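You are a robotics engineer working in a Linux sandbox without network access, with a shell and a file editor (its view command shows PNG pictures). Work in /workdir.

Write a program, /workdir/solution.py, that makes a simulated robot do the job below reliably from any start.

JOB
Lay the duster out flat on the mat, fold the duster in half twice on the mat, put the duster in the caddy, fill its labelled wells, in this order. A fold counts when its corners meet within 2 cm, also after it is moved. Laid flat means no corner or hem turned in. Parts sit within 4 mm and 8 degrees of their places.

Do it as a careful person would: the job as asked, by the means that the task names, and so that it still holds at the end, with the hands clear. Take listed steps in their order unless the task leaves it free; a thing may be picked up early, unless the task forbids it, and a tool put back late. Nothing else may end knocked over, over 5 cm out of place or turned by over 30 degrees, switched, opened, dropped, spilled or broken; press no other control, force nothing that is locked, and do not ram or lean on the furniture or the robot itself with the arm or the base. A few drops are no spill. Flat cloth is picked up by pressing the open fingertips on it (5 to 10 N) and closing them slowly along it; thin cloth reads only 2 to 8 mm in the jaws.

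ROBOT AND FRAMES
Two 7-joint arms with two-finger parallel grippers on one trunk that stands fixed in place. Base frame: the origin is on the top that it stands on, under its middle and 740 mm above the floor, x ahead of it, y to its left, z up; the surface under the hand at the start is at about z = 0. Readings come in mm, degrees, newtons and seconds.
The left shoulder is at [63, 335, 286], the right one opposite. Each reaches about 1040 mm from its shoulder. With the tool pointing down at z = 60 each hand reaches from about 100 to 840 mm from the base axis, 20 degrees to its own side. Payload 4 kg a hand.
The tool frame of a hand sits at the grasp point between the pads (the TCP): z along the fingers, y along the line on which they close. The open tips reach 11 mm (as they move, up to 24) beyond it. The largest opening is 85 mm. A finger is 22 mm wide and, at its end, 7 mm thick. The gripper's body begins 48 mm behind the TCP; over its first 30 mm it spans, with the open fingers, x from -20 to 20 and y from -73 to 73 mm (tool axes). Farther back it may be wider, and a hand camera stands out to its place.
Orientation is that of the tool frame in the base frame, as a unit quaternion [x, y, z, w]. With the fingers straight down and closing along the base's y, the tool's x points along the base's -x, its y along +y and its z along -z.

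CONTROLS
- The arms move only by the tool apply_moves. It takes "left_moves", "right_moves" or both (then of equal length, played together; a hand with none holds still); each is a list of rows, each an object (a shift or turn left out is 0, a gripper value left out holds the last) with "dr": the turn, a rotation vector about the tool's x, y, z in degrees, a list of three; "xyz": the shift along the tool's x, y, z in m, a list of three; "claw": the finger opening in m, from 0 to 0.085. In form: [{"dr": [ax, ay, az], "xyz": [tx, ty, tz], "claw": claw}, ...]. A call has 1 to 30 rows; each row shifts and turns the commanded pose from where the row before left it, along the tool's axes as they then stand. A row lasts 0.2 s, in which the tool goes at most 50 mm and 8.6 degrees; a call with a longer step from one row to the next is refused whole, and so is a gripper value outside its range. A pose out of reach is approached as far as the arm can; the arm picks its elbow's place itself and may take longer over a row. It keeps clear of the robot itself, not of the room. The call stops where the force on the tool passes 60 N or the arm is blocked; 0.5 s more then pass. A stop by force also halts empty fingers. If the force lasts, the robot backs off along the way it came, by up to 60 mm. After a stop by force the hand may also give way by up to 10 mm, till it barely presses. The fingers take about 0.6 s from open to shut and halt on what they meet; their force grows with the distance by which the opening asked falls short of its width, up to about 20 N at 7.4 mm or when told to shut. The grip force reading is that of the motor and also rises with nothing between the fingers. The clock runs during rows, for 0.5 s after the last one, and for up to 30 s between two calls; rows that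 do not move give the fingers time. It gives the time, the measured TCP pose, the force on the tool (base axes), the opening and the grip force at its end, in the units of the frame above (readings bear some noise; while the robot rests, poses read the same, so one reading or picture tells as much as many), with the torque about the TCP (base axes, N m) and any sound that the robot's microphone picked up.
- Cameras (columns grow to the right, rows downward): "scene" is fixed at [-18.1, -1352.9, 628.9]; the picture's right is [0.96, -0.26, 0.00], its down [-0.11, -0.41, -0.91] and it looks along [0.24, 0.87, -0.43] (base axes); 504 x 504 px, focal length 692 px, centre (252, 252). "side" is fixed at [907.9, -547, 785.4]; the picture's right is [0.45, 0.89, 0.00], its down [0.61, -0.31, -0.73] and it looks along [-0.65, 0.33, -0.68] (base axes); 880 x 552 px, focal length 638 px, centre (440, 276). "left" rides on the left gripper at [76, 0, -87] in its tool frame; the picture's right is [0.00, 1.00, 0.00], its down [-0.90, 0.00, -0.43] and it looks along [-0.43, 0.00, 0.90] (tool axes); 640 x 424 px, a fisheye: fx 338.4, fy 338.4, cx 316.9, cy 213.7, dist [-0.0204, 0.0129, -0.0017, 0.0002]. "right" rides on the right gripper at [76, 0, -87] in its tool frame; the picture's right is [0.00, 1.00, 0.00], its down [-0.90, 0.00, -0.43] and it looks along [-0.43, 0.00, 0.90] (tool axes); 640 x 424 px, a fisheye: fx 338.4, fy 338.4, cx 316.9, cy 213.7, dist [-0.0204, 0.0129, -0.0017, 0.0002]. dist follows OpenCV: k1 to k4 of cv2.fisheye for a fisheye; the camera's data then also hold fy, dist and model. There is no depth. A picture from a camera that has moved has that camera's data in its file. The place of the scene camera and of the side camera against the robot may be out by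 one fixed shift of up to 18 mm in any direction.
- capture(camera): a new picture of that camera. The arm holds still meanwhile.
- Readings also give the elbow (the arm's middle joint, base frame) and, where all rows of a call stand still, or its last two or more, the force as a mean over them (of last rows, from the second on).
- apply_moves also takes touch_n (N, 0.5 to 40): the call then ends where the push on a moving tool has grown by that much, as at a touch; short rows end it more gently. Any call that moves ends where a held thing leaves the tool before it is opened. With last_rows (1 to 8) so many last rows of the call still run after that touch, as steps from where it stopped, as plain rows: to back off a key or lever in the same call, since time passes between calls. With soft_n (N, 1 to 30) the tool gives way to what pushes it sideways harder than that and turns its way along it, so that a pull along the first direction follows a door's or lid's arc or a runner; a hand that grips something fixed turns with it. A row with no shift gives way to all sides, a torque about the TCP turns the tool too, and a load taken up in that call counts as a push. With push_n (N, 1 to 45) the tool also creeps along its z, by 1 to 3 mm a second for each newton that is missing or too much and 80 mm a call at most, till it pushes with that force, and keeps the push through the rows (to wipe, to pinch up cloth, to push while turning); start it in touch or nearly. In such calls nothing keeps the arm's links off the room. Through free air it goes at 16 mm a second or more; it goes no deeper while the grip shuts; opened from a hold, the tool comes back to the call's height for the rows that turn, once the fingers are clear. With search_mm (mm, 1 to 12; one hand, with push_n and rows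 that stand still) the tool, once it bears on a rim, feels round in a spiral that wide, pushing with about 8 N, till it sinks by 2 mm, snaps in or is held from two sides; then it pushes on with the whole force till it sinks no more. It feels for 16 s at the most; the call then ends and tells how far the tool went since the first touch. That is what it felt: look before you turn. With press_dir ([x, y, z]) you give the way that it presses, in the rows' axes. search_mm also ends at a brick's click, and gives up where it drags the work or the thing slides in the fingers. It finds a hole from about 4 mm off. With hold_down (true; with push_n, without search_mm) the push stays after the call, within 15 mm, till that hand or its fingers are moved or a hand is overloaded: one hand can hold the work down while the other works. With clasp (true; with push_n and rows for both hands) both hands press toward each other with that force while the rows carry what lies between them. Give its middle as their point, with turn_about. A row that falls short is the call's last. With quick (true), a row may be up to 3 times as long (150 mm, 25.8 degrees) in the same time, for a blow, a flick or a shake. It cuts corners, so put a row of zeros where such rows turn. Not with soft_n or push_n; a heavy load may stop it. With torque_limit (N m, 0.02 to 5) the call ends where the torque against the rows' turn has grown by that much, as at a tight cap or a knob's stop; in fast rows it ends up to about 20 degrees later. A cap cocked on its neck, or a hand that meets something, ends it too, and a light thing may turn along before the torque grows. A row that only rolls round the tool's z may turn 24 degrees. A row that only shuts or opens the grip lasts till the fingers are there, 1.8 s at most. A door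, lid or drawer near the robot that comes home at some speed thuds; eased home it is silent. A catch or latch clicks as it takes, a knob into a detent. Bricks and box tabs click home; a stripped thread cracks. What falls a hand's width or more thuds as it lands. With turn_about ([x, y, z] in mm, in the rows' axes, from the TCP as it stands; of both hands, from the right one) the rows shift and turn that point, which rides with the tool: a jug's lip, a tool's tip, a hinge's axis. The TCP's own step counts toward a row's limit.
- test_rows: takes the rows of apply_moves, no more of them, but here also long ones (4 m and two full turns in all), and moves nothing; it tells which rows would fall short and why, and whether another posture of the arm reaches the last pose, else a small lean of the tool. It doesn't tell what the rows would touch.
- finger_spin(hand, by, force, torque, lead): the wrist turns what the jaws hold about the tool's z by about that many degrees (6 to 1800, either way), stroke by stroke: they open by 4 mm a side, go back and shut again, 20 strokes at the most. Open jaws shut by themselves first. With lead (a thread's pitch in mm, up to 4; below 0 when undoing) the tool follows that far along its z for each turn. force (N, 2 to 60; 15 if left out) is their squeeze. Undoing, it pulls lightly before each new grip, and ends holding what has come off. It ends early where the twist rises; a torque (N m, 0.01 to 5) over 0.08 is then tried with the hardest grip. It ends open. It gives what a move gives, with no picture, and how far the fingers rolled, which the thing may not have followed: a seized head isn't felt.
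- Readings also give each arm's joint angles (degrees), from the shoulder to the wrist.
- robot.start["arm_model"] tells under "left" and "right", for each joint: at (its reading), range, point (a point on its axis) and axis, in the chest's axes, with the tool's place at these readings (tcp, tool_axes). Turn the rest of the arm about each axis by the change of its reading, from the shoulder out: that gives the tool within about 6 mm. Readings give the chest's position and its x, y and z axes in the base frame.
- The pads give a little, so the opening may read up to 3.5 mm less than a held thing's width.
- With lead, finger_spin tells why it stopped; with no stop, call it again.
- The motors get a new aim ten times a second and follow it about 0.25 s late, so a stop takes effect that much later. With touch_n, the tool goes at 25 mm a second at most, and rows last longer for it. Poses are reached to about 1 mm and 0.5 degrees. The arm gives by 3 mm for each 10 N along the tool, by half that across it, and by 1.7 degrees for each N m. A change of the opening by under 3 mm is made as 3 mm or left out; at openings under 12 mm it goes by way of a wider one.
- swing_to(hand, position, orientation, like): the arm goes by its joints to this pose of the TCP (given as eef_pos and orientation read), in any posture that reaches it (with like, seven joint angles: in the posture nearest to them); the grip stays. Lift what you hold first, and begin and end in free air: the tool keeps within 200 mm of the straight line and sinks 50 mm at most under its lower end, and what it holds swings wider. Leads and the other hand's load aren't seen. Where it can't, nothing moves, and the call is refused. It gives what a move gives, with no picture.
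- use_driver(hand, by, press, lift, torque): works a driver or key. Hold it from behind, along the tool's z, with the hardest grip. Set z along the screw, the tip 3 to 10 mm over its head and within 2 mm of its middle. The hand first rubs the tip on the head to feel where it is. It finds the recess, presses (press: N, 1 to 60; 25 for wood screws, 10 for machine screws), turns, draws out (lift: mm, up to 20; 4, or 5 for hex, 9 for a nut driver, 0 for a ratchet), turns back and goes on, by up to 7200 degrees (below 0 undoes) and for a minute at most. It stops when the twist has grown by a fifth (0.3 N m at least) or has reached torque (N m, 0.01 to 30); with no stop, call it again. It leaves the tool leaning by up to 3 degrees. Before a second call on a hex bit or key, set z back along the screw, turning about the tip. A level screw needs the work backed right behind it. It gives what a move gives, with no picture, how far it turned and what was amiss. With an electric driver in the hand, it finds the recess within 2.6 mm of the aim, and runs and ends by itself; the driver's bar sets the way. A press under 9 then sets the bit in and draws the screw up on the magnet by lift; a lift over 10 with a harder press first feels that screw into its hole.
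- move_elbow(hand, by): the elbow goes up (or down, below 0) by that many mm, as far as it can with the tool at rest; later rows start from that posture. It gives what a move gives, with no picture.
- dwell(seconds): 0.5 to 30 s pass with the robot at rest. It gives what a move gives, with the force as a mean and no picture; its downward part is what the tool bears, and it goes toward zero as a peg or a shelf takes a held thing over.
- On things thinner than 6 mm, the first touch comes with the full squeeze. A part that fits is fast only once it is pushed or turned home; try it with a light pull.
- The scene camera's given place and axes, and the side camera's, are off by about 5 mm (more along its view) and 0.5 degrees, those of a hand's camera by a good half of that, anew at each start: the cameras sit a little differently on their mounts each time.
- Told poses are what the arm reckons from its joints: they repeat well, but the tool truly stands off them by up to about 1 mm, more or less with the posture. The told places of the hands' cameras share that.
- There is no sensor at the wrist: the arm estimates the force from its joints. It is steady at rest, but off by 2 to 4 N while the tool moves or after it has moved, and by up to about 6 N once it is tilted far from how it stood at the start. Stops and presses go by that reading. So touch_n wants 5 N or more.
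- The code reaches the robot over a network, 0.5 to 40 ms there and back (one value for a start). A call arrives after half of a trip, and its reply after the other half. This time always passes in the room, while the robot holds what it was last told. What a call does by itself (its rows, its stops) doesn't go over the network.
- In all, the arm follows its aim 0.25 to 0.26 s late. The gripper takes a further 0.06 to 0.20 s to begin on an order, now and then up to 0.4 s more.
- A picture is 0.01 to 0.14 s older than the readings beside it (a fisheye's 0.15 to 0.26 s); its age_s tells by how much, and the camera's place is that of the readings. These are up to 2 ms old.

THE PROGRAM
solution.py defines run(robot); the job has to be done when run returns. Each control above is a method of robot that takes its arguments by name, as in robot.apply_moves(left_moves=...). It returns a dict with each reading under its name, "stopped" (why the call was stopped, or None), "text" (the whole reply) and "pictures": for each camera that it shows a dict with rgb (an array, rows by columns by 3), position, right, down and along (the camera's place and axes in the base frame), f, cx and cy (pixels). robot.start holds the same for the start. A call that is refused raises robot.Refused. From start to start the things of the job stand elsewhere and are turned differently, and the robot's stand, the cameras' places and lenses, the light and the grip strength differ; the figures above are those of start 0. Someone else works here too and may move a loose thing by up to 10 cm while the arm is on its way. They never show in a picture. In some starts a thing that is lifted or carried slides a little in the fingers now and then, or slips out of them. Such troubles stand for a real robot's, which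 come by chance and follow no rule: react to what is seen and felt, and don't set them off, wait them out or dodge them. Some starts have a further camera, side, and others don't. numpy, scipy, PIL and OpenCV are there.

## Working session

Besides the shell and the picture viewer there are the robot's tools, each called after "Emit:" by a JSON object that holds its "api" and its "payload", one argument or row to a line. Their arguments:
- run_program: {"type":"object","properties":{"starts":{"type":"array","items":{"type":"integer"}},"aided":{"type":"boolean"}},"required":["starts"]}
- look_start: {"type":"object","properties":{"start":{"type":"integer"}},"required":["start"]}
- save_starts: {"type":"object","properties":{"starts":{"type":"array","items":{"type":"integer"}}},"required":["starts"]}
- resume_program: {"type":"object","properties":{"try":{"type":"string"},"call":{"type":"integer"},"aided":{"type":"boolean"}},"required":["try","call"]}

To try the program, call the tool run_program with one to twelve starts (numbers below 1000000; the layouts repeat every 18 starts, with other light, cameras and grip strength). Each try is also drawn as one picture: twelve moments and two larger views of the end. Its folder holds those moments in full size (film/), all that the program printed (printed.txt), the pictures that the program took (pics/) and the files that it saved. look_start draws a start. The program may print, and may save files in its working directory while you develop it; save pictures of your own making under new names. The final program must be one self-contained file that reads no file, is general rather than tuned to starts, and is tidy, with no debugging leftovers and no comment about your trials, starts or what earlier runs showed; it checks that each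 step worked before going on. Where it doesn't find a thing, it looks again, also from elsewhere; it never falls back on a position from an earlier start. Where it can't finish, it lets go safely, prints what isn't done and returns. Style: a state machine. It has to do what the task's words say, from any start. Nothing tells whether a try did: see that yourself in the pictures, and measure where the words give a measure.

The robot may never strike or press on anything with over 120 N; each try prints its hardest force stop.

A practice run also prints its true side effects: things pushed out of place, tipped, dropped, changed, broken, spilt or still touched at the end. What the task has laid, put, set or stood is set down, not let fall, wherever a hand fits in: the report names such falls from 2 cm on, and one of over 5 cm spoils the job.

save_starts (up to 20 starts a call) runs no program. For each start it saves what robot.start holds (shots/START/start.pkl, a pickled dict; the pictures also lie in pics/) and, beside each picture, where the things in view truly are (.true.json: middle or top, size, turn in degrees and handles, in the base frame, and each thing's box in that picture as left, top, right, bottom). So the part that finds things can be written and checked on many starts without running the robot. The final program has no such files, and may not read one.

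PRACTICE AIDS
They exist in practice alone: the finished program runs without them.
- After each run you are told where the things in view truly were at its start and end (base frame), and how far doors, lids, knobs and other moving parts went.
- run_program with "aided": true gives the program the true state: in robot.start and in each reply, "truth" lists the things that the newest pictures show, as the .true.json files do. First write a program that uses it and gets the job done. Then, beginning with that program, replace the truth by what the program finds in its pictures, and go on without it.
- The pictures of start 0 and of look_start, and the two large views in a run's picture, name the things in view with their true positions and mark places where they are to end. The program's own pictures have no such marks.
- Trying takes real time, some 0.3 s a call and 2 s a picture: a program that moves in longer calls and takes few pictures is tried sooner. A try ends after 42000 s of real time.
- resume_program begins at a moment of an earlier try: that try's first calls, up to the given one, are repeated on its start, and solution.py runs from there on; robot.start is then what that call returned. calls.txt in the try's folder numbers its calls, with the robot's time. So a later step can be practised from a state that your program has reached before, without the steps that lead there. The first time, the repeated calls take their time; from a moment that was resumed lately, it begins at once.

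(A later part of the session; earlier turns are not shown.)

```bash
cd /workdir && cat src/p5_job.py
```

```text
# ---------------------------------------------------------------- looking round

HOVER = 155.0                                  # a TCP height at which a hand clears all the items
HEAPED, OPEN, FLAT, HALVED, QUARTERED, STOWED = range(6)


class Bench:
    """What is known of the things on the bench, and the ways to look at them."""

    def __init__(self, robot):
        self.arms = Arms(robot)
        self.mount = np.zeros(6)
        self.white = np.ones(3)
        self.caddy = None
        self.places = {}            # each item's foot and axis
        self.filled = []            # the items that stand in their wells
        self.stage = HEAPED         # how far the duster has got
        self.shape = None           # the duster as last seen

    def view(self, picture=None):
        picture = picture or self.arms.robot.capture(camera="right")["pictures"]["right"]
        return View(picture, self.arms.frame, self.mount, self.white)

    def view_from(self, *poses, **others):
        """Take the right hand, open, through the poses and look."""
        self.arms.move(right=[(*pose, 85) for pose in poses], rest=1, slack=40, **others)
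        self.arms.raise_elbow("right")
        return self.view()

    def overhead(self, middle, height):
        """The pose from which the picture is centred on a place and the fingers hide little."""
        return by_camera(at(middle, height), down(90, -13))

    def ground(self, points):
        """The height of what a thing rests on at these places."""
        in_tray = np.abs(self.caddy.local(points)[..., :2]).max(-1) < Caddy.TRAY
        return np.where(in_tray, self.heap() - 8, np.where(self.caddy.distance(points) < 0, Caddy.TOP, 0.0))

    def heap(self):
        return {HEAPED: 56.0, STOWED: 22.0}.get(self.stage, 12.0)

    def first_look(self):
        """Find the caddy, learn from its wells how the camera sits, and give the pictures taken."""
        arms = self.arms
        aside = heading_of(arms.place("left") - arms.foot("left")) - 8
        parked = at(arms.foot("left") + along(aside) * 300, 330), down(aside)
        view, out = self.view(), heading_of(arms.place("right") - arms.foot("right"))
        for turn, reach in ((0, 560), (30, 500), (-25, 500), (15, 400)):
            if find_wells(view):
                break
            view = self.view_from((at(arms.foot("right") + along(out + turn) * reach, 300), down(out + turn)),
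                                  left=[parked])
        wells = find_wells(view)
        if not wells:
            raise Trouble("the caddy was not found")
        caddy = Caddy.through(wells)
        row = caddy.place(0, Caddy.ROW)
        out = heading_of(row - arms.foot("right"))
        ahead = out + wrap(caddy.heading - out, 180)
        pictures = [view.picture]
        for turn, height in ((-90, 150), (10, 300), (90, 150)):
            arms.go(right=(at(row, height), down(ahead + turn)), left=parked, rest=1)
            pictures.append(self.view().picture)
        self.mount, misfit = calibrate(pictures, arms.frame)
        wells = find_wells(self.view(pictures[-1]))
        if misfit > 0.8 or not wells:
            raise Trouble("the pictures of the wells do not agree")
        self.white = table_colour([self.view(picture) for picture in pictures[1:]], Caddy.through(wells))
        return pictures

    def find_frame(self, wells_picture):
        """Find the mat and work in its frame from now on; give the picture that showed it."""
        arms = self.arms
        caddy = Caddy.through(find_wells(self.view(wells_picture)))
        toward = heading_of(caddy.middle)
        for ahead, left, height in ((270, 60, 470), (230, 110, 520), (330, 20, 520)):
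            lookout = along(toward) * ahead + along(toward + 90) * left
            view = self.view_from(by_camera(at(lookout, height), down(toward + 90, -13)))
            mat = find_mat(view)
            if mat:
                toward = heading_of(caddy.middle - mat[0])
                arms.frame = Frame(mat[0], toward + wrap(mat[1] - toward, 90))
                self.caddy = Caddy.through(find_wells(self.view(wells_picture)))
                return view.picture
        raise Trouble("the mat was not found")

    def check_caddy(self, view):
        """Make sure from a view, or from others, where the caddy stands; True if it has not moved."""
        empty = [name for name in Caddy.WELLS if name not in self.filled]

        def in_place(view):
            wells = trace_wells(view, self.caddy)
            return sum(span(wells[name], self.caddy.well(name)) < 5 for name in empty if name in wells)

        for side in (None, 0, 70, -70):
            if side is not None:
                view = self.view_from(self.overhead(self.caddy.place(side - 30, 130), 320))
            wells = {name: place for name, place in find_wells(view, 2).items() if name in empty}
            found = Caddy.through(wells) if len(wells) > 1 else None
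            if in_place(view) >= min(2, len(empty)):
                self.caddy = found if len(wells) > 2 else self.caddy
                return True
            if found and abs(wrap(found.heading - self.caddy.heading)) < 45:
                for name in self.filled:
                    self.places[name] = at(found.well(name), Caddy.FLOOR), UP
                self.caddy = found
                return False
        raise Trouble("the caddy was not found")

    def find_items(self, views):
        """Find the items that are not in their wells, from more sides where the views leave doubt."""
        lookouts = [by_camera([470, 0, 340], down(10, 8)), by_camera([420, 150, 360], down(-60, 5)),
                    self.overhead([220, 60], 470), by_camera([560, 200, 330], down(20, 0)),
                    by_camera([330, -60, 330], down(70, 0))]
        missing = [name for name in ITEMS if name not in self.filled]
        for lookout in lookouts:
            views.append(self.view_from(lookout))
            for name in list(missing) if len(views) > 2 else ():
                standing, lying = (find(views[-3:], ITEMS[name], np.array([330.0, 80, 0]), 360, self.ground)
                                   for find in (find_standing, find_lying))
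                stands = standing[2] > (0.55 if name == "polish" else 0.85) * lying[2]
                foot, axis, score = standing if stands else lying
                if score > 0.33:
                    self.places[name] = foot, axis
                    missing.remove(name)
            if not missing:
                return
        raise Trouble(f"the {missing[0]} was not found")


# ---------------------------------------------------------------- moving the items

SPOTS = [np.array([u, v, 0.0]) for u in range(590, 220, -24) for v in range(-70, 330, 24)]


def in_the_way(foot):
    """Whether a thing at this place would hinder the work with the duster."""
    return foot[0] < 335 or foot[1] < 250


def upright_pose(hold, foot, camera):
    """The hand's pose in which an item, held so, stands on a place."""
    rot = down(camera, math.degrees(math.atan2(-hold[1][0], -hold[1][2])))
    return foot - rot.apply(hold[0]), rot


class Porter(Bench):
    """Takes the items with the right hand, carries them and stands them down.

    A hold is an item's foot and axis in the tool frame.
    """

    def posts(self, but):
        """The things that the hand has to keep clear of, as upright posts."""
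        posts = [(self.arms.foot("right"), 55, 340), (self.arms.frame.from_base([0, 0, 0]), 80, 900)]
        for name, (foot, axis) in self.places.items():
            item = ITEMS[name]
            if name != but and axis[2] > 0.7:
                posts.append((foot, item.width / 2, foot[2] + item.height + 2))
            elif name != but:
                posts += [(foot + axis * item.height * share, item.width / 2 + 4, foot[2] + item.width / 2)
                          for share in (0.1, 0.37, 0.63, 0.9)]
        return posts

    def room_at(self, pose, name, gap, hold=None):
        """How much room the right hand has at a pose, with the item in it if a hold is given."""
        hand = pose[0] + pose[1].apply(hand_points(round(gap)))
        load = [pose[0] + pose[1].apply(item_points(ITEMS[name], *hold))] if hold else []
        return min(room(np.vstack([hand, *load]), self.posts(name), self.caddy, self.heap()), hand[:, 2].min() + 14)

    def can_be_at(self, pose, name, least):
        """Whether the open hand has this much room at a pose, and gets there from above."""
        return (self.room_at(pose, name, ITEMS[name].width + 20) > least
                and all(self.arms.reaches("right", (place, pose[1])) for place in (pose[0], at(pose[0], HOVER))))

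    def grasps(self, name, for_well):
        """The ways to take an item, as (cost, pose)."""
        item, (foot, axis) = ITEMS[name], self.places[name]
        out = heading_of(foot - self.arms.foot("right"))
        if axis[2] > 0.7:
            best = self.caddy.heading + 20 if for_well else out
            return [(0.12 * lean + 0.02 * abs(wrap(out + turn - best)),
                     (foot + UP * item.grip, down(out + turn, lean)))
                    for lean in ((0,) if for_well else (0, 10, 20, 28, 36)) for turn in range(-135, 136, 15)]
        choices = []
        for lean, side in itertools.product(range(-24, 45, 8), (0, 180)):
            rot = down(heading_of(axis) + side, lean, heading_of(axis))
            middle = foot + axis * item.height * 0.5
            lowest = by_tips(at(middle, foot[2] - item.width / 2 + 4), rot, item.width)[0][2]
            back = max(0.0, (lowest - middle[2]) / -rot.apply(UP)[2])
            choices.append((0.2 * abs(lean - 28) + side / 30, (middle - rot.apply(UP) * back, rot)))
        return choices

    def grasp_pose(self, name, least, for_well=False):
        gap = ITEMS[name].width + 20
        choices = [(cost - min(self.room_at(pose, name, gap), 16), pose) for cost, pose in self.grasps(name, for_well)]
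        return next((pose for _, pose in sorted(choices, key=lambda choice: choice[0])
                     if self.can_be_at(pose, name, least)), None)

    def free_spots(self, name):
        """Places where an item can stand, the best first."""
        others = self.posts(name)
        here = self.arms.place("right")
        free = [spot for spot in SPOTS if self.caddy.distance(spot) > 62
                and all(span(spot, foot) > radius + 52 for foot, radius, _ in others)]
        if self.stage == STOWED:
            return sorted(free, key=lambda spot: span(spot, here))
        return sorted(free, key=lambda spot: span(spot, here) + 2000 if in_the_way(spot)
                      else 2 * abs(spot[1] - min(310, 560 - spot[0] / 2)) - spot[0])

    def spot_pose(self, name, hold):
        """A pose in which the held item stands on a free place, or failing that lies there easy to take."""
        arms = self.arms
        start = arms.pose("right")
        camera = attitude(start[1])[0]
        turns = sorted(range(-180, 180, 15), key=abs)
        spots = self.free_spots(name)
        standing = (upright_pose(hold, spot, camera + turn) for spot in spots for turn in turns)
        headings = (heading_of(spots[0] - arms.foot("right")) + side for side in (100, -100, 130, -130))
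        yaws = [Rotation.from_euler("z", heading - heading_of(start[1].apply(hold[1])), degrees=True)
                for heading in headings]
        lying = ((at(spot, ITEMS[name].width / 2) - (yaw * start[1]).apply(hold[0] + hold[1] * 50), yaw * start[1])
                 for spot in spots if spot[1] < 280 for yaw in yaws)
        for pose in itertools.chain(standing, lying):
            if self.can_be_at(pose, name, 8) and self.room_at(pose, name, ITEMS[name].width, hold) > 12:
                way = arms.between("right", start, pose)
                if all(arms.reaches("right", way(share)) for share in (0.3, 0.55, 0.8)):
                    return pose
        raise Trouble(f"there is no free place for the {name}")

    def sight(self, name, grasp):
        """Look at an item from above the pose to take it in; True if it is where it was thought to be."""
        item, (foot, axis) = ITEMS[name], self.places[name]
        above = at(grasp[0], HOVER + foot[2]), grasp[1]
        aside = above[0] + at(grasp[1].apply([50, 0, 0]), 0), grasp[1]
        roomy = self.room_at(aside, name, 85) > 10 and self.arms.reaches("right", aside)
        find = find_standing if axis[2] > 0.7 else find_lying
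        middle = foot + axis * item.height / 2
        *place, score = find([self.view_from(aside if roomy else above)], item, middle, 110, self.ground)
        if score < 0.22:
            raise Trouble(f"the {name} is not where it was")
        self.places[name] = tuple(place)
        return span(place[0], foot) < 9 and place[1] @ axis > 0.98

    def take(self, name, pose):
        """Lower the hand round an item, grip it and give the hold."""
        arms, item = self.arms, ITEMS[name]
        arms.move(right=[(at(pose[0], HOVER + self.places[name][0][2]), pose[1], item.width + 20)])
        if arms.go(right=pose, step=10, touch_n=15):
            raise Trouble(f"the hand met something at the {name}")
        arms.go(right=pose)
        arms.go(right=(None, None, 0), rest=1)
        foot, axis = self.places[name]
        place, rot = arms.pose("right")
        flat = np.array([1, 0, 1])
        hold = rot.inv().apply(foot - place) * flat, unit(rot.inv().apply(axis) * flat)
        return self.check_hold(name, hold)[0]

    def check_hold(self, name, hold):
        """Look how the item sits in the fingers; give the hold, whether it is as it was, and the view."""
        if abs(self.arms.gap("right") - ITEMS[name].width) > 5:
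            raise Trouble(f"the {name} is not in the hand")
        view = self.view()
        seen = find_held(view, ITEMS[name], self.arms.pose("right"), hold)
        same = np.linalg.norm(seen[0] - hold[0]) < 4 and seen[1] @ hold[1] > math.cos(math.radians(4))
        return hold if same else seen, same, view

    def carry(self, name, hold, end):
        """Carry the held item to a little above a pose, as low as the things on the way allow."""
        arms, item = self.arms, ITEMS[name]
        start = arms.pose("right")
        base = max(start[0][2], end[0][2]) + 18
        bends = [np.array([u, v, 0.0]) for u in (230, 290, 360, 450) for v in (0, 120, 220, 290)]

        def length(bend):
            return span(start[0], bend) + span(bend, end[0])

        heights = (0, 24), (0, 10), (24, 10), (60, 10), (110, 10)
        for (lift, margin), bend in itertools.product(heights, [None, *sorted(bends, key=length)[:9]]):
            way = [(at(place, base + lift), rot) for place, rot in (start, end)]
            if bend is not None:
                turned = arms.between("right", *way)(span(start[0], bend) / length(bend))[1]
                way.insert(1, (at(bend, base + lift), turned))
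            least = min(margin, *(self.room_at(pose, name, item.width, hold) - 1 for pose in (way[0], way[-1])))
            if all(self.room_at(arms.between("right", *leg)(share), name, item.width, hold) > least
                   for leg in zip(way, way[1:]) for share in np.linspace(0, 1, 14)):
                break
        arms.move(right=[*way, (end[0] + UP * 18, end[1])], step=22, rest=1)

    def let_go(self, name):
        arms = self.arms
        arms.go(right=(None, None, ITEMS[name].width + 18), rest=1)
        arms.go(right=(at(arms.place("right"), HOVER), None), step=30)

    def stand_down(self, name, hold):
        """Stand the held item on a free place."""
        arms = self.arms
        pose = self.spot_pose(name, hold)
        self.carry(name, hold, pose)
        spot, upright = pose[0] + pose[1].apply(hold[0]), pose[1].apply(hold[1])[2] > 0.7
        for _ in range(3):
            hold, same, _ = self.check_hold(name, hold)
            if same or not upright:
                break
            pose = upright_pose(hold, spot, attitude(pose[1])[0])
            arms.move(right=[(arms.place("right") + UP * 8, None), (pose[0] + UP * 12, pose[1])], step=15, rest=1)
        arms.go(right=(pose[0] - UP, pose[1]), step=5, touch_n=12)
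        place, rot = arms.pose("right")
        self.places[name] = place + rot.apply(hold[0]), UP if upright else rot.apply(hold[1])
        self.let_go(name)

    def insert(self, name, hold):
        """Stand the held item in its well; False if it has slid in the fingers on the way."""
        arms, caddy, item = self.arms, self.caddy, ITEMS[name]
        beside = at(caddy.well(name) + along(caddy.heading + 90) * (50 + item.width / 2), 0)
        self.carry(name, hold, upright_pose(hold, beside, caddy.heading))
        hold, same, view = self.check_hold(name, hold)
        well = trace_disc(view, caddy.well(name), Caddy.WELLS[name][1])
        if not same or well is None:
            self.stand_down(name, hold)
            return False
        place, rot = upright_pose(hold, well, caddy.heading)
        arms.move(right=[(at(arms.place("right"), place[2] + 14), rot), (place + UP * 14, rot)], step=15, rest=1)
        hold, same, _ = self.check_hold(name, hold)
        if not same:
            self.stand_down(name, hold)
            return False
        for height in (7, 4):
            arms.go(right=(place + UP * height, rot))
        seated = place[2] - Caddy.TOP + Caddy.FLOOR
        for _ in range(2):
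            arms.go(right=(at(place, seated - 2), rot), step=4, touch_n=8)
            if arms.place("right")[2] > seated + 8:
                arms.call("apply_moves", right_moves=[{}] * 3, push_n=9, search_mm=5)
            if arms.place("right")[2] < seated + 8:
                self.places[name] = at(well, Caddy.FLOOR), UP
                self.let_go(name)
                return True
            arms.go(right=(place + UP * 5, rot))
        self.stand_down(name, self.check_hold(name, hold)[0])
        return False
```

```bash
cd /workdir && cat src/p6_states.py; cat build.py tl.py; cat sm.sh sl.sh lastpics.sh
```

```text
# ---------------------------------------------------------------- the job

FLAT_MIDDLE = (83.0, 46.0)                     # where the flat duster clears the robot's feet
STROKES = down(5, 16, 85), down(45, 28, 35), down(0), down(0, 5)      # how the hands reach its corners
MOST_STEPS = 150
MOST_TROUBLES = 14


class Job(Porter):
    """The state machine.  Each state does one step, checks it and names the next state."""

    def run(self, state="survey"):
        troubles = 0
        for _ in range(MOST_STEPS):
            try:
                state = getattr(self, state)()
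            except Trouble as trouble:
                print(f"{state}: {trouble}")
                troubles += 1
                state = "recover"
            if state == "done" or troubles > MOST_TROUBLES:
                break

    def survey(self):
        """Find the caddy, the mat and the items."""
        pictures = self.first_look()
        pictures.append(self.find_frame(pictures[-1]))
        self.arms.raise_elbow("left", 20)
        self.find_items([self.view(pictures[2]), self.view(pictures[-1])])
        return "choose"

    def choose(self):
        """Name the step that is due."""
        if self.to_park():
            return "park"
        if len(self.filled) == len(ITEMS):
            return "done"
        return ("spread", "smooth", "fold_once", "fold_twice", "put_in", "fill")[self.stage]

    def recover(self):
        """Put down what the hands hold, take them up, and look where everything is."""
        arms = self.arms
        if self.stage != STOWED and not self.to_park():
            return "done"
        if 8 < arms.gap("right") and arms.now["right_grip_force"] > 8:
            arms.go(right=(at(arms.place("right"), 20), None), step=5, touch_n=10)
        arms.go(right=(None, None, min(85, arms.gap("right") + 20)), rest=1)
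        arms.go(right=(at(arms.place("right"), max(HOVER + 30, arms.place("right")[2])), None), slack=60)
        views = [self.view_from(by_camera([420, 150, 360], down(-60, 5))), self.view_from(self.overhead([220, 60], 470))]
        self.check_caddy(views[1])
        self.find_items(views)
        return "choose"

    # ---- the items

    def to_park(self):
        """The items that have to be stood somewhere else first."""
        return [name for name, (foot, axis) in self.places.items() if name not in self.filled
                and (axis[2] < 0.7 or foot[2] > 8 or in_the_way(foot) and self.stage != STOWED)]

    def park(self):
        """Stand one item that has fallen, or is in the duster's way, on a free place."""
        waiting = sorted(self.to_park(), key=lambda name: -self.places[name][0][1])
        for least, name in itertools.product((12, 1), waiting):
            grasp = self.grasp_pose(name, least)
            if grasp:
                if self.sight(name, grasp):
                    self.stand_down(name, self.take(name, self.grasp_pose(name, least) or grasp))
                return "choose"
        raise Trouble(f"the {waiting[0]} cannot be reached")

    def fill(self):
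        """Stand the next item in its well."""
        name = next(name for name in Caddy.WELLS if name not in self.filled)
        grasp = self.grasp_pose(name, 3, for_well=True)
        for_well = grasp is not None
        grasp = grasp or self.grasp_pose(name, 1)
        if grasp is None:
            raise Trouble(f"the {name} cannot be reached")
        if self.sight(name, grasp):
            hold = self.take(name, self.grasp_pose(name, 1, for_well) or grasp)
            if not for_well:
                self.stand_down(name, hold)
            elif self.insert(name, hold):
                self.filled.append(name)
        return "choose"

    # ---- the duster

    def holding(self, *hands):
        for hand in hands:
            if self.arms.gap(hand) < 0.7:
                raise Trouble(f"the {hand} hand has no cloth")

    def tray_corners(self):
        """Look into the tray; give the duster's two corners on the mat's side in the tray's frame."""
        for _ in range(2):
            view = self.view_from(by_camera(self.caddy.place(-20, 30, 300), down(self.caddy.heading + 15, -12)))
            if self.check_caddy(view):
                break
        caddy = self.caddy
        tips = [cloth_tip(view, caddy.place(-85, side * 85), 62, 8, caddy.heading + side * 135) for side in (1, -1)]
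        if any(tip is None for tip in tips):
            raise Trouble("the duster's corners were not found")
        return [caddy.local(tip) for tip in tips]

    def spread(self):
        """Lift the duster out by two neighbouring corners and draw it down flat onto the mat."""
        arms = self.arms
        left, right = self.tray_corners()
        arms.raise_elbow("right", 20)
        caddy = self.caddy
        place = caddy.place(max(right[0] + 18, -92), max(right[1] + 22, -85), 8)
        rot = down(caddy.heading + 20, 10, caddy.heading)
        arms.move(right=[(*by_tips(place + UP * 60, rot, 24), 24), by_tips(place, rot, 24)])
        arms.pinch(["right"], 24, 7)
        self.holding("right")
        reach = CLOTH - 24 - (caddy.local(place)[1] - right[1])
        for lean in range(14, 36, 4):
            rot = down(caddy.heading, -lean)
            off_wall = 2 + 11 / math.cos(math.radians(lean)) + 22 * math.tan(math.radians(lean))
            place = caddy.place(max(left[0] + 12, off_wall - Caddy.TRAY), min(left[1] - 22, 80), 8)
            if arms.reaches("left", (at(place, 100), rot)):
                break
        reach -= left[1] - caddy.local(place)[1] + 4
        arms.move(left=[(place + [-110, 50, 200], rot, 38), by_tips(place + UP * 60, rot, 38), by_tips(place, rot, 38)])
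        arms.pinch(["left"], 38, 7)
        self.holding(*HANDS)

        arms.shift(left=UP * 75, right=UP * 75, step=25)
        level = (arms.place("left") + arms.place("right"))[1] / 2
        arms.move(step=30, rest=5, **both([
            side_by_side([370, 0.7 * level + 15, 206], -90, 220, down(0, -22), down(20, 10, 0)),
            side_by_side([345, 0.3 * level + 50, 336], -90, reach - 25, down(0, -26), down(22)),
            side_by_side([330, 75, 396], -90, reach - 4, down(-10, 28, 175), down(25, 5, 90))]))
        self.holding(*HANDS)
        arms.move(step=25, **both([
            side_by_side([330, 75, 341], -90, reach - 4, down(-10, 26, 175), down(25, 5, 90)),
            side_by_side([280, 72, 296], -90, reach, down(-10, 22, 175), down(28, 12, 100)),
            side_by_side([95, 65, 146], -90, reach + 3, down(-15, 10, 180), down(35, 25, 100))]))
        self.holding(*HANDS)
        arms.move(step=20, **both([side_by_side([-62, 50, 12], -90, reach, down(-20, 5, 90), down(30, 15, 85))]))
        arms.jaws(left=35, right=35)
        arms.shift(left=[10, 10, 120], right=[10, -5, 120])
        self.shape = self.see_cloth([90, 45], 480)
        if not self.shape.measures(CLOTH, CLOTH, 50):
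            raise Trouble("the duster does not lie open")
        self.stage = OPEN
        return "choose"

    def smooth(self):
        """Draw opposite corners to their places with the fingertips, till the duster lies flat and square."""
        arms = self.arms
        ready = {"right": ([135, 20, 150], down(45, 15, 85), 0), "left": ([0, 250, 170], down(0), 0)}
        for _ in range(5):
            corners = self.shape.corners
            shifts = at(FLAT_MIDDLE, corners[0, 2]) + OUTWARD * (CLOTH / 2 - 2) - corners
            misses = np.linalg.norm(shifts, axis=1)
            if self.shape.measures(CLOTH - 4, CLOTH - 4, 6) and misses.max() < 13:
                self.stage = FLAT
                return "choose"
            pair = dict(zip(("right", "left"), (0, 2) if misses[::2].max() > misses[1::2].max() else (1, 3)))
            poses = {hand: by_tips(at(corners[i] - OUTWARD[i] * [24, 15, 0], 6), STROKES[i]) for hand, i in pair.items()}
            arms.move(**{hand: [ready[hand], (pose[0] + UP * 70, pose[1]), pose] for hand, pose in poses.items()})
            arms.drag(**{hand: shifts[i] * min(1, 60 / misses[i]) for hand, i in pair.items()})
            arms.move(**{hand: [(arms.place(hand) + UP * 80, None), ready[hand]] for hand in HANDS})
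            self.shape = self.see_cloth([90, 45], 480)
        raise Trouble("the duster does not lie flat")

    def see_cloth(self, middle, height):
        """Take the left hand aside and look down on the duster."""
        view = self.view_from(self.overhead(middle, height), left=[([-70, 270, 300], down(0), 85)])
        for hand in HANDS:
            self.arms.raise_elbow(hand, 20)
        shape = find_cloth(view, at(middle, 0), 300, MAT_TOP + 3)
        if shape is None:
            raise Trouble("the duster was not found")
        return shape

    def fold_once(self):
        """Lift the duster by the ends of its middle line and lay the two halves down together."""
        arms, corners = self.arms, self.shape.corners
        ends = (corners[0] + corners[3]) / 2, (corners[1] + corners[2]) / 2
        middle, heading, distance = sum(ends) / 2, heading_of(ends[1] - ends[0]), span(*ends) - 56
        rot = down(heading)
        places = [middle + along(heading) * side * distance / 2 for side in (-1, 1)]
        arms.go(right=(at(places[1], 170), rot, 36), left=(at(places[0] + [15, 60, 0], 190), rot, 36))
        arms.go(**{hand: by_tips(at(place, 6), rot, 36) for hand, place in zip(HANDS, places)})
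        arms.pinch(HANDS, 36)
        self.holding(*HANDS)

        def line(*places):
            return both(side_by_side(place, 0, distance - 2, down(0), down(0)) for place in np.array(places, float))

        arms.move(step=25, rest=4, **line((90, middle[1], 100), (90, middle[1], 195)))
        self.holding(*HANDS)
        arms.move(step=20, **line((90, 15, 195), (90, 20, 170), (88, 60, 150), (86, 90, 120),
                                  (84, 150, 65), (84, 208, 12)))
        arms.jaws(left=36, right=36)
        arms.shift(left=UP * 90, right=UP * 90)
        self.shape = self.see_cloth([90, 135], 330)
        if not self.shape.measures(CLOTH, CLOTH / 2 - 6, 18):
            raise Trouble("the first fold is not even")
        self.stage = HALVED
        return "choose"

    def fold_twice(self):
        """Hold the strip's near end by both corners and turn it over onto the far end."""
        arms, corners = self.arms, self.shape.corners
        spine = at(corners[2], 0)
        outward = heading_of(corners[2] + corners[1] - corners[3] - corners[0])
        rot = down(88 + outward, 8, outward)
        place = spine - along(outward) * 13 - along(outward + 90) * 18
        arms.move(right=[([380, 70, 230], down(120, 25, 15)), (spine + [65, -95, 110], down(175, 50, 5))],
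                  left=[([60, 240, 230], down(40), 58), (*by_tips(place + [-30, 0, 110], rot, 58), 58)])
        arms.move(left=[by_tips(place + UP * 60, rot, 58), by_tips(place + UP * 12, rot, 58)])
        arms.pinch(["left"], 58, inward=-along(outward))
        self.holding("left")
        arms.move(left=[by_tips(spine + [-40, -22, 50], down(88, 10, 215)),
                        by_tips(spine + [-44, -37, 118], down(88, 25, 215))], step=15, rest=2)
        self.holding("left")
        tip = cloth_tip(self.view(), spine + [-14, -105, 0], 80, 6, 0)
        if tip is None:
            raise Trouble("the hanging corner was not found")
        rot = down(175, 50, 5)
        arms.move(right=[(at(tip + [22, 4, 0], 65), rot, 70), (at(tip + [-14, -4, 0], 33), rot)], step=15)
        arms.jaws(right=0)
        self.holding(*HANDS)

        corner = np.array([5.0, 67.0, 0.0])
        poses = page_poses(corner, 0, 1)
        arms.move(right=[([285, 105, 45], down(130, 50, 0)), *poses["right"]],
                  left=[by_tips([270, 200, 90], across(0, -22)), *poses["left"]], step=20)
        corner += [15, -8, 0]
        for first, last in ((1, 4), (4, 6)):
            arms.move(**page_poses(corner, first, last), step=20, rest=1)
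            self.holding(*HANDS)
            seen = cloth_tip(self.view(), corner, 45, 8, -140)
            corner = corner if seen is None else at(seen, 0)
        arms.move(**page_poses(corner, 6, 7), step=20)
        arms.jaws(left=24, right=20)
        arms.shift(left=[-48, 3, 8], right=[-45, 0, 18], step=15)
        arms.shift(left=[0, 30, 90], right=[0, -20, 50])
        self.shape = self.see_cloth([105, 135], 300)
        if not self.shape.measures(CLOTH / 2 - 4, CLOTH / 2 - 6, 18):
            raise Trouble("the second fold is not even")
        self.stage = QUARTERED
        return "choose"

    def put_in(self):
        """Take the folded duster by the middle of its fold and draw it into the tray."""
        arms, corners = self.arms, self.shape.corners
        self.check_caddy(self.view_from(self.overhead(self.caddy.place(-90, 130), 300)))
        caddy = self.caddy
        outward = heading_of(corners[2] - corners[1]) - 90
        place = at((corners[1] + corners[2]) / 2 - along(outward) * 8, 0)
        rot = down(outward + 90, 12, outward)
        arms.move(right=[(*by_tips(place + UP * 70, rot, 48), 48), by_tips(place + UP * 14, rot, 48)])
        arms.pinch(["right"], 48, inward=-along(outward))
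        self.holding("right")

        def over_tray(ahead, left, z, lean):
            return by_tips(caddy.place(ahead, left, z), down(caddy.heading + 90, lean, caddy.heading))

        side = np.clip(caddy.local(place)[1] * 0.33, -60, 60)
        turn = np.clip(heading_of(caddy.place(-190, side) - place) / 3, -15, 15)
        arms.move(right=[by_tips(at(arms.place("right") + along(turn * 2.2) * 54, 50), down(90 + turn, 15, turn)),
                         over_tray(-190, side, 70, 20), over_tray(-130, side / 12, 80, 25),
                         over_tray(-40, 0, 75, 25), over_tray(30, 0, 55, 25), over_tray(72, 0, 22, 25)], step=20)
        self.holding("right")
        arms.jaws(right=25)
        arms.shift(right=along(caddy.heading) * 15 + UP * 80)
        view = self.view_from(self.overhead(caddy.place(0, 40), 330))
        self.shape = find_cloth(view, caddy.middle, 250, 10)
        if self.shape is None or np.abs(caddy.local(self.shape.outline)[:, :2]).max() > Caddy.TRAY + 3:
            raise Trouble("the duster is not in the tray")
        self.stage = STOWED
        return "choose"


def run(robot):
    Job(robot).run()
import sys,glob,os,pickle,re
# usage: build.py final | dev [harness] [state.pkl]
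parts=''.join(open(f).read().rstrip('\n')+'\n\n\n' for f in sorted(glob.glob('/workdir/src/p*.py'))).rstrip('\n')+'\n'
open('/workdir/main.py','w').write(parts)
if sys.argv[1]=='final': out=parts
else:
    out=parts+'\n\n'+open('/workdir/src/harness.py').read()
    st=open(sys.argv[3],'rb').read() if len(sys.argv)>3 else None
    out+=f'\nSTATE={st!r}\n'
    if len(sys.argv)>2 and sys.argv[2]!='-': out+=open(sys.argv[2]).read()
open('/workdir/solution.py','w').write(out)
compile(out,'solution.py','exec')
import json,glob,sys,time
from main import *
import main
from mont import mont
np.set_printoptions(precision=2,suppress=True,linewidth=200)
UV=Frame((110,-103,0),-45)
def pic(f):
    f=f.rsplit('.',1)[0]; c=json.load(open(f+'.json')); c['rgb']=cv2.imread(f+'.png')[...,::-1].copy(); return c
def pics(D,cam='right'): return [pic(f) for f in sorted(glob.glob(D+f'/pics/*_{cam}.png'))]
def truth(s):
    th={}
    for f in glob.glob(f'/workdir/shots/{s%18}/pics/*.true.json'):
        for t in json.load(open(f))['things']: th[t['name']+('_top' if 'top' in t else '')]=t
    return th
NAMES={'oil':'tool oil dropper','polish':'polish tin','grease':'grease stick','brush':'round brush'}
def show(rgb,g=200): return np.ascontiguousarray(np.clip(np.nan_to_num(rgb[...,::-1])*g,0,255).astype(np.uint8))
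import pickle
def state(D,n=None):
    fs=sorted(glob.glob(D+'/state_*.pkl')); f=fs[-1] if n is None else [x for x in fs if f'state_{n:03d}' in x][0]
    nm,k,(d,fr,model)=pickle.load(open(f,'rb'))
    class S: pass
    s=S()
    for k,v in d.items():
        if isinstance(v,tuple) and v and isinstance(v[0],str) and v[0]=='obj': o=object.__new__(getattr(main,v[1])); o.__dict__=v[2]; v=o
        setattr(s,k,v)
    s.frame=Frame(); s.frame.__dict__=fr; s.model=model
    s.view=lambda n,cam='right': View(pic(f'{D}/pics/{n:03d}_{cam}.png'),s.frame,s.mount if cam=='right' else np.zeros(6),s.white)
    return s
def job_of(D,n=None):
    s=state(D,n)
    class R: start=dict(s.model); Refused=Exception
    R.start.update({'right_eef_pos':s.frame.to_base([400,150,300]),'right_orientation':[0,1,0,0]})
    j=Job(R); j.arms.frame=s.frame
    for k,v in s.__dict__.items():
        if k not in('frame','model','view'): setattr(j,k,v)
    return j
# brief log: states, troubles, findings
grep -E '^==|^!!|^   [a-z]|^      true|Error|File|REFUSED|stopped|short' runs/$1/log.txt | sed -E 's/ +/ /g; s/\[ /[/g; s/J=\[[^]]*\]//; s/(left|right) joints allow.*//' | cut -c1-${2:-150} | head -${3:-150}
# compact log: sl.sh RUN [grep-v pattern]
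cat runs/$1/log.txt | grep -v 'joints allow' | sed -E 's/ +/ /g; s/\[ /[/g; s/capture right own.*/cap/' | cut -c1-${2:-150}
R=$(ls runs | tail -1); python mont.py a.png ${1:-4} ${2:-400} $(ls runs/$R/pics/*.png | tail -n +${3:-2}); sh sl.sh $R 130 | grep -v -E 'true|capture' | sed -E 's/ J=\[[^]]*\]//'
```

```bash
cd /workdir && cat src/harness.py; cat x4.py; cat x5.py | head -40; cat mont.py pv.py sd.py; cat t21.py; ls runs | tail -30; ls runs/089_start1 | head -50
```

```text
import pickle, time, json, traceback
STATE=None
_log=open('log.txt','w')
def log(*a): print(*a,file=_log,flush=True)
np.set_printoptions(precision=1,suppress=True,linewidth=200)
_UV=Frame((110,-103,0),-45)
class Spy:
    def __init__(s,r): s.r=r; s.start=r.start; s.Refused=r.Refused; s.n=0; s.last=r.start; s.truth={}; s.note(r.start)
    def note(s,L):
        for t in L.get('truth') or []: s.truth[t['name']+('_top' if 'top' in t else '')]=t
    def __getattr__(s,name):
        def f(**kw):
            if time.time()-T0>LIMIT or s.n>900: raise SystemError('harness limit')
            try: L=getattr(s.r,name)(**kw)
            except s.r.Refused as e:
                log('REFUSED',name,e); raise
            s.n+=1; s.note(L)
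            if name=='capture':
                log(f'#{s.n} capture',kw['camera'],_dust(L)); _items(L,s)
                if False: json.dump(L['truth'],open(f'truth_{s.n:03d}.json','w'))
                return L
            if name=='test_rows': log(f'#{s.n} test',L['text'][:300]); return L
            s.last=L
            hs=[h for h in HANDS if h+'_moves' in kw or kw.get('hand')==h] or HANDS
            for h in hs:
                log(f"#{s.n} t={L['clock']:.1f} {name[:2]} {h[0]} {_UV.from_base(L[h+'_eef_pos'])} F={_UV.turn.inv().apply(L[h+'_wrist_force'])} gap={L[h+'_finger_gap']} J={np.round(L[h+'_joint angles']).astype(int)}",L['stopped'] or '')
            ex=[l for l in L['text'].split('\n') if not re.match(r'(clock|left_|right_|chest|truth)',l)]
            ex=' '.join(ex).strip()
            if ex: log('     >',ex[:400])
            d=_dust(L)
            if d and d!=getattr(s,'_d',None) : log('     ',d)
            s.__dict__['_d']=d
            return L
        if name.startswith('_'): raise AttributeError(name)
        return f
import re
def _items(L,s):
    seen=s.__dict__.setdefault('_i',{})
    for t in L.get('truth') or []:
        if any(k in t['name'] for k in('oil','polish','grease','brush')) or t['name']=='caddy' and 'centre' in t:
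            now=(_UV.from_base(t['centre']),t.get('tilt',0)); was=seen.get(t['name'])
            if was is None or np.abs(was[0]-now[0]).max()>2 or abs(was[1]-now[1])>2: log('      true',t['name'],now[0],'tilt',now[1]); seen[t['name']]=now
def _dust(L):
    for t in L.get('truth') or []:
        if t['name']=='duster':
            c=np.array(t['own_corners']);d=c[:,None]-c[None]
            return f"own {np.round(_UV.from_base(c)).astype(int).tolist()} D {np.linalg.norm(d[...,:2],axis=-1).max():.0f}/{np.linalg.norm(d,axis=-1).max():.0f} open {t['lies_open']} top {t['top_z']}"
    return ''
STOP=None; FIRST=None
def _wrap(name):
    f=globals()[name]
    def g(*a,**k):
        r=f(*a,**k)
        if name=='find_cloth' and r is not None: log('   cloth',np.round(r.corners[:,:2]).astype(int).tolist(),'sides',r.sides,'area',round(r.area/360**2,3),'blunt',r.bluntness)
        elif name in('find_standing','find_lying'): log('  ',name[5:],a[1].width,r[0],round(heading_of(r[1])),round(r[2],2))
        elif name=='find_held': log('   held',a[1].width,r[0],'was',a[3][0],'tilt',round(math.degrees(math.atan2(r[1][0],-r[1][2])-math.atan2(a[3][1][0],-a[3][1][2])),1))
        elif name=='trace_disc':
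            if sys._getframe(1).f_code.co_name not in('<dictcomp>','trace_wells'): log('   disc',a[1],r)
        else: log('  ',name,r)
        return r
    globals()[name]=g
import sys
for _n in('find_cloth','cloth_tip','find_standing','find_lying','find_held','trace_disc','calibrate','find_mat'): _wrap(_n)
def _dump(job):
    d={k:v for k,v in job.__dict__.items() if k not in('arms',)}
    def pl(v): return ('obj',type(v).__name__,v.__dict__) if type(v).__name__ in('Caddy','Shape') else v
    return {k:pl(v) for k,v in d.items()},job.arms.frame.__dict__,job.model
def make(robot):
    robot=Spy(robot); state='survey'
    if STATE:
        state,n,(d,fr,model)=pickle.loads(STATE); robot.start.update(model); robot.n=n
    job=Job(robot); job.model={k:robot.start[k] for k in('arm_model','chest position')}
    if STATE:
        for k,v in d.items():
            if isinstance(v,tuple) and v and isinstance(v[0],str) and v[0]=='obj': o=object.__new__(globals()[v[1]]); o.__dict__=v[2]; v=o
            setattr(job,k,v)
        job.arms.frame.__dict__=fr
    for nm in [n for n in STATES if hasattr(job,n)]:
        def w(f=getattr(job,nm),nm=nm):
            log(f'== {nm} after call {robot.n} rt={time.time()-T0:.0f} cpu={time.process_time():.0f}')
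            d=_dump(job); d=({k:v for k,v in d[0].items() if not callable(v) and k!='troubles'},)+d[1:]
            pickle.dump((nm,robot.n,d),open(f'state_{robot.n:03d}_{nm}.pkl','wb'))
            if nm==STOP: return 'done'
            try: return f()
            except Trouble as t:
                log('!! TROUBLE',t)
                for c in ('side','right'):
                    if SNAP and c in CAMS: robot.capture(camera=c)
                raise
        setattr(job,nm,w)
    return job,FIRST or state
SNAP=False; LIMIT=1500; CAMS=['right']
STATES=['recover','survey','park','finish','smooth','respread','check','spread','fold_once','fold_twice','put_in','fill']
T0=time.time()
def run(robot):
    if 'side' in robot.start.get('pictures',{}) or STATE: CAMS.append('side')
    job,state=make(robot)
    try: job.run(state)
    except Trouble: pass
    except Exception: log(traceback.format_exc())
    log(f'== end rt={time.time()-T0:.0f}')
def resume(robot,n=None):
    CAMS.append('side'); job,state=make(robot); job.arms.robot.n=n or job.arms.robot.n; return job,job.arms
def guarded(f):
    def run(robot):
        try: f(robot)
        except Exception: log(traceback.format_exc())
    return run
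@guarded
def run(robot):
    job,arms=resume(robot,76)
    job.shape=job.see_cloth([90,45],480); job.stage=OPEN
    job.run('smooth')
def snaps(job,cams=('side',),skip=0):
    r=job.arms.robot; n0=[0]
    class P:
        def __getattr__(s,k): return getattr(r,k)
        def apply_moves(s,**kw):
            L=r.apply_moves(**kw); n0[0]+=1
            if n0[0]>skip:
                for c in cams: r.capture(camera=c)
            return L
    job.arms.robot=P()
@guarded
def run(robot):
    job,arms=resume(robot,118)
    snaps(job,('left',),5)
    job.fold_twice()
import sys,cv2,numpy as np
def mont(files,out,cols,w=None,label=True):
    ims=[cv2.imread(f) if isinstance(f,str) else f for f in files]
    if w: ims=[cv2.resize(i,(w,int(i.shape[0]*w/i.shape[1])),interpolation=cv2.INTER_AREA) for i in ims]
    H=max(i.shape[0] for i in ims);W=max(i.shape[1] for i in ims)
    rows=(len(ims)+cols-1)//cols
    M=np.zeros((rows*H,cols*W,3),np.uint8)
    for k,i in enumerate(ims):
        r,c=divmod(k,cols); M[r*H:r*H+i.shape[0],c*W:c*W+i.shape[1]]=i
        if label and isinstance(files[k],str): cv2.putText(M,files[k][-34:],(c*W+3,r*H+14),0,0.45,(0,255,255),1)
    cv2.imwrite(out,M)
if __name__=='__main__':
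    mont(sys.argv[4:],sys.argv[1],int(sys.argv[2]),int(sys.argv[3]))
# plan view of the last right picture: pv.py RUN STATEFILE-RUN [reach] [u v] [picindex]
from tl import *
D='runs/'+sys.argv[1]; s=state('runs/'+sys.argv[2])
r=float(sys.argv[3]) if len(sys.argv)>3 else 250
m=[float(x) for x in sys.argv[4:6]] if len(sys.argv)>5 else [90,45]
fs=sorted(glob.glob(D+'/pics/*_right.png')); idx=[int(x) for x in sys.argv[6:]] or [-1]
out=[]
for i in idx:
    v=View(pic(fs[i]),s.frame,s.mount,s.white)
    p=Plan(v,[*m,0],r,5,r/(330 if len(idx)==1 else 260)); out.append(show(p.rgb,230))
cv2.imwrite('a.png',np.hstack(out))
# side-camera crops round a uv place: sd.py RUN u v z halfpx cols first last
from tl import *
D='runs/'+sys.argv[1]; P=np.array([float(x) for x in sys.argv[2:5]]); h=int(sys.argv[5]); cols=int(sys.argv[6])
fs=sorted(glob.glob(D+'/pics/*_side.png')); fs=[fs[int(i)] for i in sys.argv[7:]] if len(sys.argv)>7 else fs
out=[]
for f in fs:
    p=pic(f); x,y=View(p,UV).pixels(P).astype(int); im=cv2.imread(f); im=cv2.copyMakeBorder(im,300,300,300,300,0)
    c=im[y+300-int(h*.8):y+300+int(h*.8),x+300-h:x+300+h]; W=1560//cols
    c=cv2.resize(c,(W,int(W*.8)),interpolation=cv2.INTER_CUBIC); c=np.clip(c*1.4,0,255).astype(np.uint8); cv2.putText(c,f[-12:-9],(3,14),0,0.5,(0,255,255),1); out.append(c)
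mont(out,'a.png',cols)
from tl import *
j=job_of('runs/089_start1',79); print(j.places['grease'],heading_of(j.places['grease'][1]),j.caddy.middle,j.caddy.heading)
for c,p in j.grasps('grease',False):
    a,m=j.arms.posture('right',p); w=np.linalg.norm(j.arms.frame.to_base(p[0]-p[1].apply(UP)*WRIST)-j.arms.chains['right'].points[1])
    print(round(c,1),p[0],'room',round(j.room_at(p,'grease',50)),j.arms.reaches('right',p),j.arms.reaches('right',(at(p[0],HOVER),p[1])),np.round(a),round(m),round(w))
072_start2
072_start3
072_start5
072_start6
072_start7
072_start8
073_start0
073_start3
074_start0
074_start3
075_start0
075_start3
076_start1
076_start4
077_start0
078_start4
079_start3
079_start4
080_start4
081_start4
082_start4
083_start4
084_start4
085_start4
086_start4
087_start4
088_start0
088_start3
089_start1
089_start3
calls.txt
film
film.png
log.txt
pics
printed.txt
solution.py
state_000_survey.pkl
state_011_park.pkl
state_019_recover.pkl
state_027_park.pkl
state_039_park.pkl
state_051_park.pkl
state_063_park.pkl
state_071_recover.pkl
state_079_park.pkl
state_079_recover.pkl
state_088_park.pkl
state_088_recover.pkl
state_096_park.pkl
state_096_recover.pkl
state_104_park.pkl
state_104_recover.pkl
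state_112_park.pkl
state_112_recover.pkl
state_121_park.pkl
state_121_recover.pkl
state_129_park.pkl
state_129_recover.pkl
state_137_park.pkl
state_137_recover.pkl
state_146_park.pkl
state_146_recover.pkl
state_154_park.pkl
state_154_recover.pkl
state_162_park.pkl
state_162_recover.pkl
state_170_park.pkl
state_170_recover.pkl
state_179_park.pkl
```

```bash
cd /workdir && sh sm.sh 089_start1 150 90; python mont.py a.png 3 530 runs/089_start1/pics/094_right.png runs/089_start1/pics/097_right.png runs/089_start1/pics/099_right.png runs/089_start1/pics/209_right.png runs/089_start1/pics/211_right.png runs/089_start1/pics/213_right.png
```

```text
== survey after call 0 rt=0 cpu=0
 true caddy [466. -43.1 13. ] tilt 0
 true tool oil dropper [272.2 38.9 54. ] tilt 0
 true polish tin [345.1 176.8 23. ] tilt 0
 true grease stick [294.2 -131.5 40. ] tilt 0
 true round brush [277.2 -48.1 53. ] tilt 0
 calibrate (array([0.7, -0.7, -5.2, -0.2, -0.1, 0.4]), 0.19816906168618945)
 find_mat (array([107.1, -102.7, 0. ]), np.float64(-45.167981972163886))
 standing 52 [346.8 178.6 0. ] 0 0.7
 lying 52 [379.9 180.6 26. ] 177 0.74
 standing 30 [295.4 -129.6 0. ] 0 0.45
 lying 30 [323.7 -109.7 15. ] -144 0.32
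 standing 26 [278. -46.8 0. ] 0 0.79
 lying 26 [313.9 -30.3 13. ] -156 0.46
 standing 35 [272.9 40.8 0. ] 0 0.56
 lying 35 [315.8 28.1 17.5] 166 0.35
== park after call 11 rt=20 cpu=4
 standing 52 [346.8 178.1 0. ] 0 0.69
 held 52 [0.2 0. 46.6] was [-0.2 -0. 46.2] tilt -0.6
#19 t=33.5 ap r [543. 246. 70.] F=[0.4 0.1 2.4] gap=0.0  stopped in row 11 (right hand): the held thing left the tool; the commanded pose is now the m
 > 
!! TROUBLE a move was stopped: stopped in row 11 (right hand): the held thing left the tool; the commanded pose is now the measured one
== recover after call 19 rt=33 cpu=5
 true polish tin [516.9 236.9 23. ] tilt 0
 standing 52 [517.4 237.4 0. ] 0 0.58
 lying 52 [501.4 211.5 26. ] 55 0.66
 standing 30 [295.9 -129.8 0. ] 0 0.44
 lying 30 [323.6 -109.9 15. ] -144 0.31
 standing 26 [278.4 -46.8 0. ] 0 0.62
 lying 26 [326.5 -37.3 13. ] -169 0.35
 standing 35 [273.6 41.2 0. ] 0 0.51
 lying 35 [315.5 27.4 17.5] 165 0.31
== park after call 27 rt=46 cpu=7
 standing 52 [518.2 238.8 0. ] 0 0.69
 held 52 [0.2 0. 45.7] was [0.2 -0. 46.1] tilt -0.6
 true polish tin [588.3 264.5 41. ] tilt 0
 held 52 [0.2 0. 46.1] was [0.2 -0. 46.1] tilt -0.6
== park after call 39 rt=63 cpu=8
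 true polish tin [588.3 264.5 23. ] tilt 0
 standing 35 [274.5 39.6 0. ] 0 0.49
 held 35 [-0.3 0. 63.7] was [-0.3 0. 62.2] tilt 0.0
 true tool oil dropper [516.9 311.8 73. ] tilt 1
 held 35 [-0.3 0. 63.7] was [-0.3 0. 62.2] tilt 0.0
== park after call 51 rt=80 cpu=9
 true tool oil dropper [517.6 312.5 54. ] tilt 0
 standing 26 [278.4 -47.5 0. ] 0 0.85
 held 26 [11.4 0. 66.7] was [11.4 -0. 65.2] tilt 0.6
 true round brush [444.8 313.2 71. ] tilt 0
 held 26 [11.4 0. 66.7] was [11.4 -0. 65.2] tilt 0.6
== park after call 63 rt=100 cpu=10
 true round brush [445.5 312.5 53. ] tilt 0
 standing 30 [295.8 -129.5 0. ] 0 0.79
 held 30 [19.4 0. 49.9] was [18.7 -0. 50.6] tilt -0.6
#71 t=117.3 ap r [290.2 6.6 73.7] F=[-1.4 -2.8 2.1] gap=0.0  stopped in row 9 (right hand): the held thing left the tool; the commanded pose is now th
 > 
!! TROUBLE a move was stopped: stopped in row 9 (right hand): the held thing left the tool; the commanded pose is now the measured one
== recover after call 71 rt=112 cpu=10
 true grease stick [306.2 -105.4 15. ] tilt 89
 standing 52 [588.8 265.8 0. ] 0 0.53
 lying 52 [577.6 237.4 26. ] 59 0.64
 standing 30 [335.2 -99.9 0. ] 0 0.29
 lying 30 [308.4 -87.9 15. ] 15 0.44
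 standing 26 [446.8 314.1 0. ] 0 0.64
 lying 26 [449.4 285.9 13. ] 95 0.44
 standing 35 [519. 315.8 0. ] 0 0.38
 lying 35 [500.9 272.5 17.5] 64 0.31
== park after call 79 rt=126 cpu=13
!! TROUBLE the grease cannot be reached
== recover after call 79 rt=126 cpu=13
 standing 52 [589.3 266.3 0. ] 0 0.53
 lying 52 [574.2 239.6 26. ] 54 0.65
 standing 30 [334.6 -99.2 0. ] 0 0.24
 lying 30 [309. -87.6 15. ] 15 0.39
 standing 26 [447.1 314.5 0. ] 0 0.63
 lying 26 [439.6 258.8 13. ] 82 0.4
 standing 35 [519.2 316. 0. ] 0 0.38
 lying 35 [501.5 272.8 17.5] 64 0.31
== park after call 88 rt=141 cpu=16
!! TROUBLE the grease cannot be reached
== recover after call 88 rt=141 cpu=16
 standing 52 [589.2 265.8 0. ] 0 0.53
 lying 52 [577.6 237.4 26. ] 59 0.65
 standing 30 [334.5 -98.8 0. ] 0 0.22
 lying 30 [308.1 -87.6 15. ] 14 0.43
 standing 26 [447.1 313.9 0. ] 0 0.64
 lying 26 [450.3 286.4 13. ] 95 0.46
 standing 35 [519. 315.7 0. ] 0 0.38
 lying 35 [503.1 271.4 17.5] 65 0.31
== park after call 96 rt=154 cpu=18
!! TROUBLE the grease cannot be reached
```

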